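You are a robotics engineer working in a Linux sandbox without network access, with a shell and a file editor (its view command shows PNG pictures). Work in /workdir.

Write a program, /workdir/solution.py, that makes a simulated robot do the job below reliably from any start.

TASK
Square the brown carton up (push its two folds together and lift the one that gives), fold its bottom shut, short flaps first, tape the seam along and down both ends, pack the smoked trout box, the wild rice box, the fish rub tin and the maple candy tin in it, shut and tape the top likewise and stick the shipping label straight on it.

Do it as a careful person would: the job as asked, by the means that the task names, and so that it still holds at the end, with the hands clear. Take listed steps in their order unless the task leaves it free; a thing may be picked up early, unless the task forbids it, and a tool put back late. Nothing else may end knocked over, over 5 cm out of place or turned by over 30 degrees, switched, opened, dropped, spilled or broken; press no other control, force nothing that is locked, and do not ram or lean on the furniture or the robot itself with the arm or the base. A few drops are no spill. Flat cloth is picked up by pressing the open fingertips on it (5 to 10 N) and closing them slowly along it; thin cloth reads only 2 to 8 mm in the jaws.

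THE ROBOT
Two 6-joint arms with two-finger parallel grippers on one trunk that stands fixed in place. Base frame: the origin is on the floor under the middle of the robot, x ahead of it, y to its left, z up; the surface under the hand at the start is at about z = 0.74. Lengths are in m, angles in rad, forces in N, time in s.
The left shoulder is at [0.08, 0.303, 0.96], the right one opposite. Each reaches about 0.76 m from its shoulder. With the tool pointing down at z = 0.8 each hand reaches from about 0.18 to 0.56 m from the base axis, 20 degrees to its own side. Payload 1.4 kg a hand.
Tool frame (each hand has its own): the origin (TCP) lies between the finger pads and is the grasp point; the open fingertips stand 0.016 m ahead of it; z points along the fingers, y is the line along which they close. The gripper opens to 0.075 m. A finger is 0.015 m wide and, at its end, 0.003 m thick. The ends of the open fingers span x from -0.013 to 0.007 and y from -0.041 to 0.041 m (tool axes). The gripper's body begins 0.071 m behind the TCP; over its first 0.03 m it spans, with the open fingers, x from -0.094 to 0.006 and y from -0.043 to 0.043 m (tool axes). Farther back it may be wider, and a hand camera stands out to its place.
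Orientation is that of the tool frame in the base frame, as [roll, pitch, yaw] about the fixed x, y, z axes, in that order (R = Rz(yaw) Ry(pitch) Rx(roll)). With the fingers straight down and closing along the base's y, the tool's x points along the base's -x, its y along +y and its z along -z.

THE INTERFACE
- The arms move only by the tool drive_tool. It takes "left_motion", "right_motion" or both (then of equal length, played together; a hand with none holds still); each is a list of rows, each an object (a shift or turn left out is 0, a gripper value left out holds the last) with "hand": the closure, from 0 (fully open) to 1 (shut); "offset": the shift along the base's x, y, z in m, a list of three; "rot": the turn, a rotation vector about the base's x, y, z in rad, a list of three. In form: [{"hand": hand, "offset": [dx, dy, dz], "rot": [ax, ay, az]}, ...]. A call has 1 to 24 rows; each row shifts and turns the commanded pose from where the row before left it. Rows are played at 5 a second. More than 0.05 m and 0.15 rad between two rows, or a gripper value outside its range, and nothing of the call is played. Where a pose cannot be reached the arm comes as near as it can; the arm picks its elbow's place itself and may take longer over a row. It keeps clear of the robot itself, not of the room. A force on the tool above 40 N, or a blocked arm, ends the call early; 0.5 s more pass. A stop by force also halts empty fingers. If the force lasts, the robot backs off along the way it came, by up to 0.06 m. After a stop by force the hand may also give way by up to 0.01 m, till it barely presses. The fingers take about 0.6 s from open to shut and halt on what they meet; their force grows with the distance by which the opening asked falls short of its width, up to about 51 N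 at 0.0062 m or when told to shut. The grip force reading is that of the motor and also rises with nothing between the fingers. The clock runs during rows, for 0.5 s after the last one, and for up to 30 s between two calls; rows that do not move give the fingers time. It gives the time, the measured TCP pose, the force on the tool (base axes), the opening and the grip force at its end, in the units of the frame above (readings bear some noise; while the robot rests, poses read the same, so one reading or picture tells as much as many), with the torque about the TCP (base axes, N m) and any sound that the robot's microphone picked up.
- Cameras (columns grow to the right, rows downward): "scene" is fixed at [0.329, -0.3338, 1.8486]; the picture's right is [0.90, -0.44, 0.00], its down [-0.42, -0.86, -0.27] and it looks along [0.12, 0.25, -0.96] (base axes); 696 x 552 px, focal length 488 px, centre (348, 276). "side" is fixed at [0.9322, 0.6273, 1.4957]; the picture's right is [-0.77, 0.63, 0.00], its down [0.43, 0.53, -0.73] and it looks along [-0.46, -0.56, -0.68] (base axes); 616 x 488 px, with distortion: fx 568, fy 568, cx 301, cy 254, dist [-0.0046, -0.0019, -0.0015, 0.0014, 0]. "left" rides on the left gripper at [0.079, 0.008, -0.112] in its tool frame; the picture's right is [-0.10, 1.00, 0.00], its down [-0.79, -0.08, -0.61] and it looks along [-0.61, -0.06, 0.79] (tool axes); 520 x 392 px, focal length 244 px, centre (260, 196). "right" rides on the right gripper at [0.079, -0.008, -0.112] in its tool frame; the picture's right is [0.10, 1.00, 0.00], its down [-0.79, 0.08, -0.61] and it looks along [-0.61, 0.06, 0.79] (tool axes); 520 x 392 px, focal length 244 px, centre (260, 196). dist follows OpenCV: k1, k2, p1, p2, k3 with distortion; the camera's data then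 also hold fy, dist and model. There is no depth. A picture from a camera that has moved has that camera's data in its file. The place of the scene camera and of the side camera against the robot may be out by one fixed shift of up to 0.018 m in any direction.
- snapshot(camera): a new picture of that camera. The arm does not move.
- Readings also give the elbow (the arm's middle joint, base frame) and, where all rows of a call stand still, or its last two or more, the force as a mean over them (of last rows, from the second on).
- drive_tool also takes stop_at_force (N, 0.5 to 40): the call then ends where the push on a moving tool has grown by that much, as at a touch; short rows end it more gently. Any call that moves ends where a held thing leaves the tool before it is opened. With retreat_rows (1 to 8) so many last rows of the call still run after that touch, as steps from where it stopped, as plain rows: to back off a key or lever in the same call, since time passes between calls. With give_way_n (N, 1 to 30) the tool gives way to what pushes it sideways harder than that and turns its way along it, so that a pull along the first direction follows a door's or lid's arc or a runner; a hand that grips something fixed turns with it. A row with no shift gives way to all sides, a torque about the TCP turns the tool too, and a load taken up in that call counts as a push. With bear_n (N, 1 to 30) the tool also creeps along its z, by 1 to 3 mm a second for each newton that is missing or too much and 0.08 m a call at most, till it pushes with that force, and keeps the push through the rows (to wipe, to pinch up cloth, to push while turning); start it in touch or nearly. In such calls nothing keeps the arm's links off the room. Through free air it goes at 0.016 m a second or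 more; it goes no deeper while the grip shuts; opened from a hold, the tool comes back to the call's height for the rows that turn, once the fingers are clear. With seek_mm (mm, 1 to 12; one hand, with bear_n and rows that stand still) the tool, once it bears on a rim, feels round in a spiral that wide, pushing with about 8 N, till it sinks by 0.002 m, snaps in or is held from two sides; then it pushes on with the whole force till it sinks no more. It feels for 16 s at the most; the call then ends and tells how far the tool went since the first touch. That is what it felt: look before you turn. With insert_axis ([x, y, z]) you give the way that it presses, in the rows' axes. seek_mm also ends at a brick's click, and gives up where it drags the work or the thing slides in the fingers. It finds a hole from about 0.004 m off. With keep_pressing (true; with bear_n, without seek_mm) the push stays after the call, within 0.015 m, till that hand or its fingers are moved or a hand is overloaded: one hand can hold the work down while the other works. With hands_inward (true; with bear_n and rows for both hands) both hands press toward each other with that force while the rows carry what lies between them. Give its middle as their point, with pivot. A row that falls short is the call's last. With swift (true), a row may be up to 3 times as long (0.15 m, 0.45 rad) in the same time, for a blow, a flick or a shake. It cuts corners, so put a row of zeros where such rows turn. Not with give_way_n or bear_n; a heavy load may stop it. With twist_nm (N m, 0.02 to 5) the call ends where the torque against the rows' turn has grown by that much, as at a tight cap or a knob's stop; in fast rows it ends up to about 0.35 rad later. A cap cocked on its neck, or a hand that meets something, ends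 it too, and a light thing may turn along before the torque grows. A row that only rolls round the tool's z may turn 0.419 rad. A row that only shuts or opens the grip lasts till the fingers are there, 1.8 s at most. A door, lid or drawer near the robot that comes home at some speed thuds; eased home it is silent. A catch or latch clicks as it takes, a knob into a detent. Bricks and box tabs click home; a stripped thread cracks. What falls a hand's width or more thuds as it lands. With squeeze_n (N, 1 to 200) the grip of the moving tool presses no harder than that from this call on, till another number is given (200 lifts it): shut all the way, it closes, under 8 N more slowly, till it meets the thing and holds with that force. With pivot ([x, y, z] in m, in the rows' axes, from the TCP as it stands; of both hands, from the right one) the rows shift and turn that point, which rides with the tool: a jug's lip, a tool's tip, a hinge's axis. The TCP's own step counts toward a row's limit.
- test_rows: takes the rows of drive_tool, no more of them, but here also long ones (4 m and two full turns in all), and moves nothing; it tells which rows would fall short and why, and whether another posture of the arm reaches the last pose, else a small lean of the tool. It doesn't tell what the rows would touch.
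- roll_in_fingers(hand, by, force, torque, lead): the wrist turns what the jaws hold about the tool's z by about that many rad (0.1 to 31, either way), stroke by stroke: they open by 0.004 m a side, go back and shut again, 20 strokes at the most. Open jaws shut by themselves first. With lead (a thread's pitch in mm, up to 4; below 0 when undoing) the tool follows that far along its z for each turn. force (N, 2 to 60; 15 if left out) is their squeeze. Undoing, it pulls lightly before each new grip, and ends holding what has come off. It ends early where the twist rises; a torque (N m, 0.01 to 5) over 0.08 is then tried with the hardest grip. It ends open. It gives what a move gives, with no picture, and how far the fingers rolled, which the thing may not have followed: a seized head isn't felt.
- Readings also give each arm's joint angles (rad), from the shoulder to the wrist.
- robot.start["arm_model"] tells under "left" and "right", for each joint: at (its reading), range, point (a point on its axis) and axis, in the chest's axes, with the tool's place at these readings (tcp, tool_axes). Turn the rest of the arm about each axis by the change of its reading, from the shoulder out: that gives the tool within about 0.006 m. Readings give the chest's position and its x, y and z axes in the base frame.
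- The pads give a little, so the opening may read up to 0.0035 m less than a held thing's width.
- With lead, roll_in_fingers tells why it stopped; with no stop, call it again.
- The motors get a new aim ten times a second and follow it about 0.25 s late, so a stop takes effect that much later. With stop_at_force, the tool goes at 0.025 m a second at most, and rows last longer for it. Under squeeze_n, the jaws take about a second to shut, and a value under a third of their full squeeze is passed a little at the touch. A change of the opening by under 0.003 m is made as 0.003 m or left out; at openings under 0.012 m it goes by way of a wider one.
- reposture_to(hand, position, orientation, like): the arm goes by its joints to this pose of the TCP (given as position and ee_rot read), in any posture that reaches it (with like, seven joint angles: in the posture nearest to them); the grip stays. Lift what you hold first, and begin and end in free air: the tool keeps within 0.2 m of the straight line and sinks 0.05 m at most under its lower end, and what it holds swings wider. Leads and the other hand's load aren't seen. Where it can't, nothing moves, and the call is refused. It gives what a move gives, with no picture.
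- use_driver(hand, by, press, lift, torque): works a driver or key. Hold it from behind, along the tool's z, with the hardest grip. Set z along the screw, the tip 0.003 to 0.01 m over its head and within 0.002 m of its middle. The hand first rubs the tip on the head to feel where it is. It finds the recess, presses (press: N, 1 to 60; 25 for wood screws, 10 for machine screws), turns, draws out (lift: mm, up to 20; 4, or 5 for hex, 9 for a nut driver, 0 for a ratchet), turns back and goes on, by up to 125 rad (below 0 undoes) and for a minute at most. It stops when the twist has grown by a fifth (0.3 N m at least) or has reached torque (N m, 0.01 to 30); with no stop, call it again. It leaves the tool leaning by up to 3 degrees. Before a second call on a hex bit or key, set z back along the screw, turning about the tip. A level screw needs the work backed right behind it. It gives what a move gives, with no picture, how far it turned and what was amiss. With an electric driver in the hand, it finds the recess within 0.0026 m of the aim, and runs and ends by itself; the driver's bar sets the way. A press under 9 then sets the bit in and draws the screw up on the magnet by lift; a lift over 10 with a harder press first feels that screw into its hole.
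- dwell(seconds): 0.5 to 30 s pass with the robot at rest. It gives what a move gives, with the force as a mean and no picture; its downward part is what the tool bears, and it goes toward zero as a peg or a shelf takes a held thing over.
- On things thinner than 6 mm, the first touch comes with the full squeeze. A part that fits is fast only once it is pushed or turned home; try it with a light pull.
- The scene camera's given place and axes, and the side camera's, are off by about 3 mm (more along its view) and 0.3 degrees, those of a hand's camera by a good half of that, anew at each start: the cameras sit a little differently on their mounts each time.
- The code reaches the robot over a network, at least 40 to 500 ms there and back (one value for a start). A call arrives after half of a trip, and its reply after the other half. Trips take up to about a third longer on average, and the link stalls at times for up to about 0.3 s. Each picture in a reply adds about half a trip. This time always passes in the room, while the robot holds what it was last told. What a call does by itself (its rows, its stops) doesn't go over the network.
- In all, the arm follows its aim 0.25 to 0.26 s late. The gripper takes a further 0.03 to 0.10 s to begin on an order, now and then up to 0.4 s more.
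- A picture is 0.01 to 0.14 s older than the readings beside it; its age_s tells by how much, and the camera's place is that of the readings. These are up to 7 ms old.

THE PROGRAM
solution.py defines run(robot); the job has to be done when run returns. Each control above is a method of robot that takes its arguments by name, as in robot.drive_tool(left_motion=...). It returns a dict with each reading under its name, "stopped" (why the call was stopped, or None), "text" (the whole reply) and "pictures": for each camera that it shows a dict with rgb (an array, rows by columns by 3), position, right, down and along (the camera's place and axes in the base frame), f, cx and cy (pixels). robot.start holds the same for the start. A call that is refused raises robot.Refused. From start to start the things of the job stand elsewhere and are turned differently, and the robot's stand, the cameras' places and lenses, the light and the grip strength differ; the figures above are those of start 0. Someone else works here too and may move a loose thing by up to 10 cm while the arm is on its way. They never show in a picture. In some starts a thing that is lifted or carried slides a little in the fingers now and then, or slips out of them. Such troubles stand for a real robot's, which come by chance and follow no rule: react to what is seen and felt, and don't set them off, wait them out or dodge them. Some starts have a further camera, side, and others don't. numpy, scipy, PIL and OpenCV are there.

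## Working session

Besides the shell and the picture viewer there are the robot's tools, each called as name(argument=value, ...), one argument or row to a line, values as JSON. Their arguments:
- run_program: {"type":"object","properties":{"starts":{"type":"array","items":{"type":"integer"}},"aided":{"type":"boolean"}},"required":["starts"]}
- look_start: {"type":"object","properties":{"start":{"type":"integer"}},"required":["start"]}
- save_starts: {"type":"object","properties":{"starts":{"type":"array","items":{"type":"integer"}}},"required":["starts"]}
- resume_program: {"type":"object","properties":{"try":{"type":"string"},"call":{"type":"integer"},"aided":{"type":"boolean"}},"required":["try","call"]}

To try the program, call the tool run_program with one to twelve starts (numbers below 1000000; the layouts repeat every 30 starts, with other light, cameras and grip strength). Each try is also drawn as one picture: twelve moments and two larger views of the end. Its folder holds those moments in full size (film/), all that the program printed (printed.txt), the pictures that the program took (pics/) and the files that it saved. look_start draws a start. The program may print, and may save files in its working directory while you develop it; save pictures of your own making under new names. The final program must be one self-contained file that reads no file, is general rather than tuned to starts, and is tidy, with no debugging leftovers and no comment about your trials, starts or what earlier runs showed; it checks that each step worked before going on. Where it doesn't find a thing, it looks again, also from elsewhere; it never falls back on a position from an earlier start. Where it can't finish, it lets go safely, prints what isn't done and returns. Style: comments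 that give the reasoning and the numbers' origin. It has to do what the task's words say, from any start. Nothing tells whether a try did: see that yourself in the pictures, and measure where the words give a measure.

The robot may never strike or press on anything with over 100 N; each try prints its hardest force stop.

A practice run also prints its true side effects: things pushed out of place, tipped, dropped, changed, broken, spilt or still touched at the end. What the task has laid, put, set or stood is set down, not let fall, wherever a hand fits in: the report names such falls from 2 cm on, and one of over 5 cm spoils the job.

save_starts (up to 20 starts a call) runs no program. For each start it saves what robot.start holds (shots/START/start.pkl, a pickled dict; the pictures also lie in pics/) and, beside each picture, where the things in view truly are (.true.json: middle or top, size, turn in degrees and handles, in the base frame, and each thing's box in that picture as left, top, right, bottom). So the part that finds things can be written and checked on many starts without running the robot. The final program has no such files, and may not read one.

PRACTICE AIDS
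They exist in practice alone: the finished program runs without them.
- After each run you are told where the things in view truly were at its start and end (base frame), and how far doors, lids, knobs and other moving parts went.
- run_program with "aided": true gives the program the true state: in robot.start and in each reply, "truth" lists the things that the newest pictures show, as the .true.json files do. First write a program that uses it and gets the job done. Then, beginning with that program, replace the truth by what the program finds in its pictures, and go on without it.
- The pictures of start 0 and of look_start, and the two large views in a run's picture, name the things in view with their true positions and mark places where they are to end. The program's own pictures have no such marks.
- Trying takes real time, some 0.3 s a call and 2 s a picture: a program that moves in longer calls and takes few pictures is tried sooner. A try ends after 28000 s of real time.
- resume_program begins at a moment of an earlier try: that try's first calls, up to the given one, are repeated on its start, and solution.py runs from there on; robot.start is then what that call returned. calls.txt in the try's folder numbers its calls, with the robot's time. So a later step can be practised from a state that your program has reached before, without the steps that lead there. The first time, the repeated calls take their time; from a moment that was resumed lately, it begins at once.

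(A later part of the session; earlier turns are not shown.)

```bash
cd /workdir && ls && wc -l parts/*
```

```text
__pycache__
ba.py
ba2.py
ba3.py
ba4.py
ba5.py
calfit.py
cam.py
cap.py
cl.py
core.py
crop.py
dev.py
devsol.py
dry.py
dv.py
e1.py
e2.py
e3.py
e_a.py
e_b.py
e_c.py
ed.py
fl.py
fm.py
gn.py
hue.py
l
l.txt
lab1.py
lab2.py
last
ld.py
ld2.py
lead.py
lg
lib.py
ll
mk
mont.py
moved.py
mr.py
notes.py
old
parts
pic.py
pics
pk.py
pk2.py
poses.pkl
pth.py
py
r.txt
resume
rp.py
rp2.py
rpo.sh
runs
shots
sol.py
solution.py
st
st.py
start0
stopat.sh
t1.py
t10.py
t11.py
t12.py
t13.py
t14.py
t15.py
t16.py
t17.py
t18.py
t19.py
t2.py
t20.py
t21.py
t22.py
t23.py
t24.py
t25.py
t26.py
t27.py
t28.py
t29.py
t3.py
t30.py
t4.py
t5.py
t6.py
t7.py
t8.py
t9.py
tp.py
truth0.pkl
tst.py
tv.py
tv2.py
tx.py
v
views.py
vis.py
vs.py
wf.py
    15 parts/00_head.py
   141 parts/10_geometry.py
   336 parts/20_motion.py
   154 parts/30_calibration.py
   277 parts/40_vision.py
    84 parts/45_carton_vision.py
   214 parts/50_room.py
   235 parts/60_clear.py
   130 parts/70_erect.py
   270 parts/75_flaps.py
   222 parts/80_tape.py
   104 parts/85_pack.py
   114 parts/88_label.py
    37 parts/90_run.py
  2333 total
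```

```bash
cd /workdir && cat parts/00_head.py parts/10_geometry.py parts/20_motion.py
```

```text
"""Square up a carton, shut and tape its bottom, pack it, shut and tape its top, and label it.

Lengths are in m, forces in N, headings and tilts in degrees, joint angles in rad.
A carton's heading h is the direction across it: ahead(h) points to its far long
wall and ahead(h + 90) along the seam, to the robot's left.
"""
import itertools
import math
import re
from collections import namedtuple

import cv2
import numpy as np
from scipy import ndimage, optimize

# ---------------------------------------------------------------- geometry

X, Y, Z = np.eye(3)
ZERO = np.zeros(3)
SIDE = {"left": 1, "right": -1}
TABLE = 0.74


class Failed(Exception):
    """A step did not work."""


class Stopped(Failed):
    """The robot stopped an arm."""


def vec(*values):
    return np.array(values, float)


def norm(v):
    return float(np.linalg.norm(v))


def unit(v):
    return v / np.linalg.norm(v)


def at_height(p, z):
    return vec(p[0], p[1], z)


def ahead(heading):
    a = math.radians(heading)
    return vec(math.cos(a), math.sin(a), 0)


def heading_of(v):
    return math.degrees(math.atan2(v[1], v[0]))


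def wrap(angle, period=360):
    return (angle + period / 2) % period - period / 2


def spin(rotation_vector):
    return cv2.Rodrigues(np.asarray(rotation_vector, float))[0]


def rotvec(R):
    return cv2.Rodrigues(R)[0].ravel()


def turn(axis, degrees):
    return spin(axis * math.radians(degrees))


def frame(z, x):
    """Axes with the given z, and with x as near to the given x as can be."""
    z = unit(z)
    x = unit(x - z * (x @ z))
    return np.stack([x, np.cross(z, x), z], 1)


DOWN = frame(-Z, -X)


def down(yaw=0, pitch=0, roll=0):
    """Fingers down, their tips leaning by pitch towards ahead(yaw) and by roll to its left."""
    return turn(Z, yaw) @ turn(X, roll) @ turn(Y, -pitch) @ DOWN


def tip_at(p, R, x=0.0, y=0.0):
    """The TCP that brings the point (x, y) of the fingers' ends, 0.016 ahead of it, to p."""
    return p - R @ vec(x, y, 0.016)


def closure(opening):
    return 1 - opening / 0.075


# ---------------------------------------------------------------- kinematics

# The chain of robot.start["arm_model"], with the upper arm upright and the rest pointing ahead
# at zero. Its third joint is fixed, which leaves six. Each link is the one after its joint.
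JOINT_AXES = (Z, Y, Y, Y, Z, X)
LINKS = (vec(0.02, 0, 0), vec(0, 0, 0.264), vec(0.245, 0, 0.06), vec(0.074, 0, 0), ZERO,
         vec(0.1663, 0, -0.044))
TOOL_AT_ZERO = frame(X, -Z)
LOWEST = vec(-2.5, -1.536, -1.536, -1.536, -1.536, -2.059)
HIGHEST = vec(2.5, 2.059, 1.483, 1.536, 1.536, 2.059)
STRETCH = 0.514  # from shoulder to wrist, with the elbow 0.2 rad short of straight
CAMERA = vec(0.087, 0, -0.122)  # in the tool frame: its housing, a cube of 0.034 m
GRIPPER = vec(-0.044, 0, -0.085)  # the middle of its body, 0.06 m from the ends of the open jaws
PLATE_EDGE = 0.16  # the plate that bears the arms ends here; it spans y = +-0.45 at z = 0.85


def shoulder(hand):
    return vec(0.06, 0.3 * SIDE[hand], 0.96)


def chain(hand, q):
    """The TCP, the tool's axes, and a point and the direction of each joint's axis."""
    p, R, points, axes = shoulder(hand), np.eye(3), [], []
    for angle, axis, link in zip(q, JOINT_AXES, LINKS):
        points.append(p)
        axes.append(R @ axis)
        R = R @ spin(axis * angle)
        p = p + R @ link
    return p, R @ TOOL_AT_ZERO, np.array(points), np.array(axes)


def forward(hand, q):
    return chain(hand, q)[:2]


def inverse(hand, p, R):
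    """Joint angles for a pose, or for the nearest at full stretch; and the reach that is to spare."""
    M = R @ TOOL_AT_ZERO.T
    x, y, z = p - M @ LINKS[5] - shoulder(hand)
    azimuth = math.atan2(y, x)
    M = spin(-Z * azimuth) @ M
    pitch = math.atan2(-M[2, 0], M[0, 0])
    out = math.hypot(x, y) - LINKS[0][0] - LINKS[3][0] * math.cos(pitch)
    up = z + LINKS[3][0] * math.sin(pitch)
    upper, fore = LINKS[1][2], math.hypot(*LINKS[2])
    distance = math.hypot(out, up)
    bend = math.acos(max(-1, (min(distance, STRETCH) ** 2 - upper ** 2 - fore ** 2) / (2 * upper * fore)))
    lift = math.atan2(out, up) - math.atan2(fore * math.sin(bend), upper + fore * math.cos(bend))
    elbow = bend - math.atan2(LINKS[2][0], LINKS[2][2])
    q = vec(azimuth, lift, elbow, wrap(pitch - lift - elbow, 2 * math.pi),
            math.asin(max(-1, min(1, M[1, 0]))), math.atan2(-M[1, 2], M[1, 1]))
    return q, STRETCH - distance


def joint_torques(hand, q, forces):
    """The joints' torques from forces, given as (place in the tool's frame, force)."""
    p, R, points, axes = chain(hand, q)
    return sum((np.cross(p + R @ place - points, force) * axes).sum(1) for place, force in forces)


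# ---------------------------------------------------------------- motion

# A joint trails its command by torque / STIFFNESS and by its FRICTION band: both follow from
# commanded against read joint angles. Beyond the reading it gives way by FLEX, as the hand
# cameras show. The hand's weight, and its place in the tool frame, serve only for that sag.
STIFFNESS = vec(80, 80, 80, 10, 10, 10)
FRICTION = vec(0.0045, 0.009, 0.008, 0.008, 0.009, 0.007)
FLEX = np.radians([0, 0.1, 0.09, 0.4, 0.8, 0])
HAND_WEIGHT = (vec(-0.032, 0, -0.11), -7.5 * Z)
FINGERTIPS = vec(0, 0, 0.012)
LADEN_FRICTION = vec(0, 0.017, 0.015, 0.037, 0, 0)  # of the joints that lift, under the tape gun

# A waypoint: the true pose, the closure, and the force to press with. None keeps the last.
Way = namedtuple("Way", "p R grip push", defaults=[None] * 4)


class Arm:
    """One arm: turns true poses into commands, and readings into true poses."""

    def __init__(self, hand, reading):
        self.hand = hand
        self.offsets, self.shift = np.zeros(6), ZERO  # true less read; set by calibrate()
        self.load, self.contact = (ZERO, 0.0), FINGERTIPS
        self.origin = None  # the pose at which it took what it carries
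        self.daring = 1.0  # the share of the bounds in aim() that it uses
        self.update(reading)
        self.restart()

    def update(self, reading):
        roll, pitch, yaw = reading[self.hand + "_ee_rot"]
        self.read_pose = (vec(*reading[self.hand + "_position"]),
                          spin(Z * yaw) @ spin(Y * pitch) @ spin(X * roll))
        self.read_q = inverse(self.hand, *self.read_pose)[0]
        self.opening = reading[self.hand + "_grip_width"]

    def restart(self):
        """Go on from where the arm is."""
        self.take_stop()
        self.push, self.rubbing, self.trim = ZERO, np.zeros(6), np.zeros(6)
        self.q, (self.p, self.R) = self.true_q(), self.pose()

    def take_stop(self):
        """A stop makes the pose of that moment the command. A load then draws the arm down from it."""
        self.sent = forward(self.hand, self.read_q + 0.75 * self.bearing(self.read_q) / STIFFNESS)
        self.unsure = True

    def take_back(self, steps, metres=math.inf, radians=math.inf):
        """Take the last rows out of the command, or so much of them."""
        for step in steps[::-1]:
            shift, twist = (v * min(1, most / max(norm(v), 1e-9))
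                            for v, most in ((vec(*step["offset"]), metres), (vec(*step["rot"]), radians)))
            self.sent = (self.sent[0] - shift, spin(-twist) @ self.sent[1])
            metres, radians = metres - norm(shift), radians - norm(twist)

    def find_command(self):
        """After a stop the command is in some doubt. At rest in free air, the lag shows its error."""
        p, R = self.pose()
        if self.unsure and (norm(p - self.p) > 0.005 or norm(rotvec(R @ self.R.T)) > 0.03):
            self.sent = (self.sent[0] + p - self.p, R @ self.R.T @ self.sent[1])
        self.unsure = False

    def bearing(self, q):
        place, weight = self.load
        return joint_torques(self.hand, q, [(place, weight * Z)])

    def pressing(self, q):
        return joint_torques(self.hand, q, [(self.contact, self.push)])

    def sag(self, q):
        return FLEX * (joint_torques(self.hand, q, [HAND_WEIGHT]) - self.bearing(q) - self.pressing(q))

    def true_q(self):
        return self.read_q + self.offsets + self.sag(self.read_q)

    def pose(self):
        p, R = forward(self.hand, self.true_q())
        return p + self.shift, R

    def lag(self):
        """Where the TCP is, less where it should be."""
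        return self.pose()[0] - self.p

    def plan(self):
        return Way(self.p, self.R, None, self.push)

    def carry(self, mass_at, weight):
        """Bear a weight that hangs at this point from here on."""
        self.load = (self.R.T @ (mass_at - self.p), weight)

    def aim(self, p, R, push):
        """The pose to command so that the tool comes to rest at p, R and presses with push.

        The robot takes an arm for blocked that gets 0.1 m or 0.41 rad from its command, so the push
        is cut back before that. In free air the bound is 0.28 rad at the end of a call. Near that, a
        second command is given to end a call with. It leaves part of the load to the joints' friction.
        """
        q = inverse(self.hand, p - self.shift, R)[0]
        # A joint's friction changes sides within 0.002 rad of turning back.
        self.rubbing = np.clip(self.rubbing + (q - self.q) / 0.002, -1, 1)
        self.trim = self.trim * math.exp(-norm(q - self.q) / 0.8)  # it holds near where it was found
        self.q, self.p, self.R, self.push = q, p, R, push
        rest = q - self.offsets - self.sag(q)
        free = rest + self.bearing(q) / STIFFNESS + FRICTION * self.rubbing + self.trim
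        lead, read = self.pressing(q) / STIFFNESS, forward(self.hand, rest)[0]
        bounds = vec(0.092, 0.086, 0.36 if self.load[1] else 0.385) * self.daring  # a laden wrist strays more
        for part in np.linspace(1, 0, 41):
            command = forward(self.hand, np.clip(free + part * lead, LOWEST + 0.005, HIGHEST - 0.005))
            twist = norm(rotvec(command[1] @ R.T))
            if np.all((norm(command[0] - p), norm(command[0] - read), twist) < bounds):
                break
        if not self.load[1] or norm(push) > 3 or twist < 0.215:
            return command, None
        return command, forward(self.hand, free + lead + (LADEN_FRICTION > 0) * (LADEN_FRICTION - FRICTION * self.rubbing))

    def margin(self, p, R):
        """How far a pose is from the arm's limits, in rad; 0.01 m counts as 0.08 rad."""
        q, spare = inverse(self.hand, p - self.shift, R)
        q = q - self.offsets
        p, R = forward(self.hand, q)  # the robot keeps clear of its plate and shoulder by its readings
        for part, radius, over in ((CAMERA, 0.017, 1.04), (GRIPPER, 0.057, 0.91)):
            x, y, z = p + R @ part
            spare = min(spare, max(x - PLATE_EDGE - radius, abs(y) - 0.453 - radius, z - over))
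        return min((q - LOWEST).min(), (HIGHEST - q).min(), 8 * spare)

    def leaned(self, p, R):
        """R, leaned away from the shoulder by as little as it takes to reach p with ease."""
        axis = np.cross(unit(at_height(p - shoulder(self.hand), 0)), Z)
        return max((turn(axis, lean) @ R for lean in range(0, 62, 2)), key=lambda Q: min(self.margin(p, Q), 0.12))

    def raised(self, p, R, grip=None):
        """A waypoint in free air, where the tool may lean if it has to."""
        return Way(p, self.leaned(p, R), grip, ZERO)

    def rise(self, z):
        return self.raised(at_height(self.p, max(z, self.p[2])), self.R)

    def swing(self, *goals):
        """Waypoints that go to each goal by turning all joints evenly."""
        q, ways = self.q, []
        for goal in goals:
            end = inverse(self.hand, goal.p - self.shift, goal.R)[0]
            for f in np.linspace(0, 1, 2 + int(np.abs(end - q).max() / 0.12))[1:]:
                p, R = forward(self.hand, q + (end - q) * f)
                ways.append(Way(p + self.shift, R, goal.grip, ZERO))
            q = end
        return ways


class Rig:
    """Both arms and the cameras."""

    def __init__(self, robot):
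        self.robot = robot
        self.arms = {hand: Arm(hand, robot.start) for hand in SIDE}
        self.left, self.right = self.arms["left"], self.arms["right"]
        self.mounts = {camera: np.zeros(6) for camera in ("scene", *SIDE)}
        self.doubted = []  # see still_there()

    def call(self, control, **arguments):
        try:
            reply = getattr(self.robot, control)(**arguments)
        except self.robot.Refused as refusal:
            raise Failed(f"a call was refused ({refusal})")
        if "left_position" in reply:
            for arm in self.arms.values():
                arm.update(reply)
        return reply

    def move(self, left=None, right=None, step=0.03, swivel=0.11, hold=0):
        """Lead the hands through their waypoints in step, then stay for hold rows."""
        lists = {self.arms[hand]: ways if isinstance(ways, list) else [ways]
                 for hand, ways in (("left", left), ("right", right)) if ways is not None}
        plans = [{arm: arm.plan() for arm in lists}]
        for ways in itertools.zip_longest(*lists.values(), fillvalue=Way()):
            legs, count = {}, 1
            for (arm, (p, R, _, push)), way in zip(plans[-1].items(), ways):
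                shift = ZERO if way.p is None else way.p - p
                twist = ZERO if way.R is None else rotvec(way.R @ R.T)
                extra = ZERO if way.push is None else way.push - push
                legs[arm] = (p, R, push, shift, twist, extra, way.grip)
                # Forces grow by 2 N a row at most.
                count = max(count, math.ceil(max(norm(shift) / step, norm(twist) / swivel, norm(extra) / 2) - 1e-6))
            plans += [{arm: Way(p + shift * f, spin(twist * f) @ R, grip, push + extra * f)
                       for arm, (p, R, push, shift, twist, extra, grip) in legs.items()}
                      for f in np.arange(1, count + 1) / count]
        plans = plans[1:] + plans[-1:] * hold
        mishaps = 0
        while plans:
            stopped, hand, plans = self.play(plans)
            if stopped:
                # A held thing "leaves" when a flap slides off the fingers, too; true losses show in
                # the opening. Arms this soft reach the force limit only in the jolt of a touch. And
                # one that is "blocked" while it presses has merely been led too far.
                too_far = "blocked" in stopped and hand and norm(plans[0][self.arms[hand]].push) > 3
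                mishaps += "held thing left" not in stopped
                if not hand or mishaps > 1 or not (too_far or "held thing left" in stopped or "passed its limit" in stopped):
                    for arm in self.arms.values():
                        arm.restart()
                    raise Stopped(f"an arm stopped ({stopped})")
                if too_far:
                    self.arms[hand].daring *= 0.92
                # The stop also takes the push from an arm that was holding still.
                plans = [{arm: plan.get(arm, arm.plan()) for arm in self.arms.values()} for plan in plans]
                for arm in self.arms.values():
                    arm.take_stop()

    def play(self, plans):
        """Send the plans in calls of 24 rows of 0.05 m and 0.15 rad.

        Returns why the robot stopped, if it did, the hand at fault, and the plans that are left.
        """
        def add(row, source):
            """Go as far towards the row as one row may; say whether that is all the way."""
            gaps = {arm: (p - arm.sent[0], rotvec(R @ arm.sent[1].T), grip) for arm, ((p, R), _, grip) in row.items()}
            parts = max(1, *(math.ceil(max(norm(shift) / 0.049, norm(twist) / 0.148)) for shift, twist, _ in gaps.values()))
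            for arm, (shift, twist, grip) in gaps.items():
                step = {"offset": (shift / parts).tolist(), "rot": (twist / parts).tolist()}
                motions[arm].append(step if grip is None else dict(step, hand=float(grip)))
                arm.sent = (arm.sent[0] + shift / parts, spin(twist / parts) @ arm.sent[1])
            sources.append(source)
            return parts == 1

        rows = [{arm: (*arm.aim(p, R, push), grip) for arm, (p, R, grip, push) in plan.items()} for plan in plans]
        easing, done = any(eased for row in rows for _, eased, _ in row.values()), 0
        while done < len(rows):
            motions, sources = {arm: [] for arm in rows[0]}, []
            while done < len(rows) and len(sources) < 24 - 3 * easing:
                done += add(rows[done], done)
            last = rows[sources[-1]]
            if any(eased for _, eased, _ in last.values()):  # two rows to get there first
                for row in (last, last, {arm: (eased or pose, None, grip) for arm, (pose, eased, grip) in last.items()}):
                    add(row, sources[-1])
            reply = self.call("drive_tool", **{arm.hand + "_motion": m for arm, m in motions.items()})
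            if reply["stopped"]:
                at = re.search(r"row (\d+) \((left|right)", reply["stopped"])
                return reply["stopped"], at and at[2], plans[sources[int(at[1]) - 1] if at else 0:]
            short = re.search(r"(left|right) hand out of reach.*?row (\d+).*short by ([\d.]+) m and ([\d.]+)",
                              reply["text"])
            if short:  # that row was the call's last, and the command went no farther than the arm
                culprit, played = self.arms[short[1]], int(short[2])
                for arm, motion in motions.items():
                    arm.take_back(motion[played:])
                culprit.take_back(motions[culprit][:played], float(short[3]), float(short[4]))
                culprit.unsure, done = True, sources[played - 1] + 1
        if any(norm(p - arm.sent[0]) > 0.06 for arm, ((p, _), _, _) in rows[-1].items()):
            return "its goal is out of reach", None, []
        return None, None, []

    def travel(self, left=None, right=None):
        """A quick move through free air."""
        self.move(left, right, step=0.045, swivel=0.14)

    def settle(self, *hands):
        """In free air: take out what the joints' friction has left, down to 2 mm and a degree."""
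        for _ in range(2):
            ways = {}
            for hand in hands:
                arm = self.arms[hand]
                p, R = arm.pose()
                if norm(p - arm.p) > 0.002 or norm(rotvec(R @ arm.R.T)) > 0.015:
                    error = arm.q - arm.true_q()
                    off = np.abs(error) > 0.002
                    arm.rubbing = np.where(off, np.sign(error), arm.rubbing)
                    arm.trim = np.clip(arm.trim + np.where(off, 0.8 * error, 0), -0.04, 0.04)
                    ways[hand] = Way()
            if ways:
                self.move(**ways)

    def reach(self, step=0.015, **ways):
        """The last stretch to a grip. Say whether the fingers got there without meeting anything."""
        try:
            self.move(step=step, **ways)
            if all(norm(self.arms[hand].lag()) < 0.009 for hand in ways):
                self.settle(*ways)
                return True
        except Stopped:
            pass
        return False

    def park(self, *hands):
        """Beside the trunk, where the scene camera sees past the arms."""
        goals = {hand: Way(vec(0.16, 0.58 * SIDE[hand], 1.0), down(75 * SIDE[hand])) for hand in hands}
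        ways = {hand: self.arms[hand].swing(goal) for hand, goal in goals.items()
                if norm(self.arms[hand].p - goal.p) > 0.02}
        if ways:
            self.travel(**ways)
            for hand in ways:
                self.arms[hand].find_command()

    def look(self, camera="scene"):
        picture = self.call("snapshot", camera=camera)["pictures"][camera]
        view = View(picture, self.arms.get(camera))
        return view.corrected(self.mounts[camera], self.arms.get(camera))


class View:
    """A picture and its camera. Axes: right, down, along."""

    def __init__(self, picture, arm):
        self.rgb, self.f = np.asarray(picture["rgb"]), picture["f"]
        self.centre = vec(picture["cx"], picture["cy"]) - 0.5  # counted from a pixel's middle
        self.p, self.R = vec(*picture["position"]), frame(vec(*picture["along"]), vec(*picture["right"]))
        self.hand = arm.hand if arm else None
        if arm:
            p, R = arm.read_pose
            self.mount = (R.T @ (self.p - p), R.T @ self.R)
            self.q = arm.read_q + arm.sag(arm.read_q)
        else:
            self.mount = (self.p, self.R)

    def place(self, error, offsets=None, shift=None):
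        """The camera's pose for an error (shift, turn) of its mount and for its arm's errors."""
        p, R = self.mount[0] + error[:3], spin(error[3:]) @ self.mount[1]
        if self.hand:
            tcp, tool = forward(self.hand, self.q + offsets)
            return tcp + shift + tool @ p, tool @ R
        return p, R

    def corrected(self, error, arm):
        self.p, self.R = self.place(error, arm.offsets, arm.shift) if arm else self.place(error)
        return self

    def project(self, points):
        seen = (np.asarray(points) - self.p) @ self.R
        return self.centre + self.f * seen[..., :2] / np.maximum(seen[..., 2:], 0.01)

    def bearings(self, pixels):
        flat = (np.asarray(pixels, float) - self.centre) / self.f
        rays = np.concatenate([flat, np.ones_like(flat[..., :1])], -1)
        return rays / np.linalg.norm(rays, axis=-1, keepdims=True)

    def on_plane(self, pixels, z):
        rays = self.bearings(pixels) @ self.R.T
        return self.p + rays * (z - self.p[2]) / rays[..., 2:]
```

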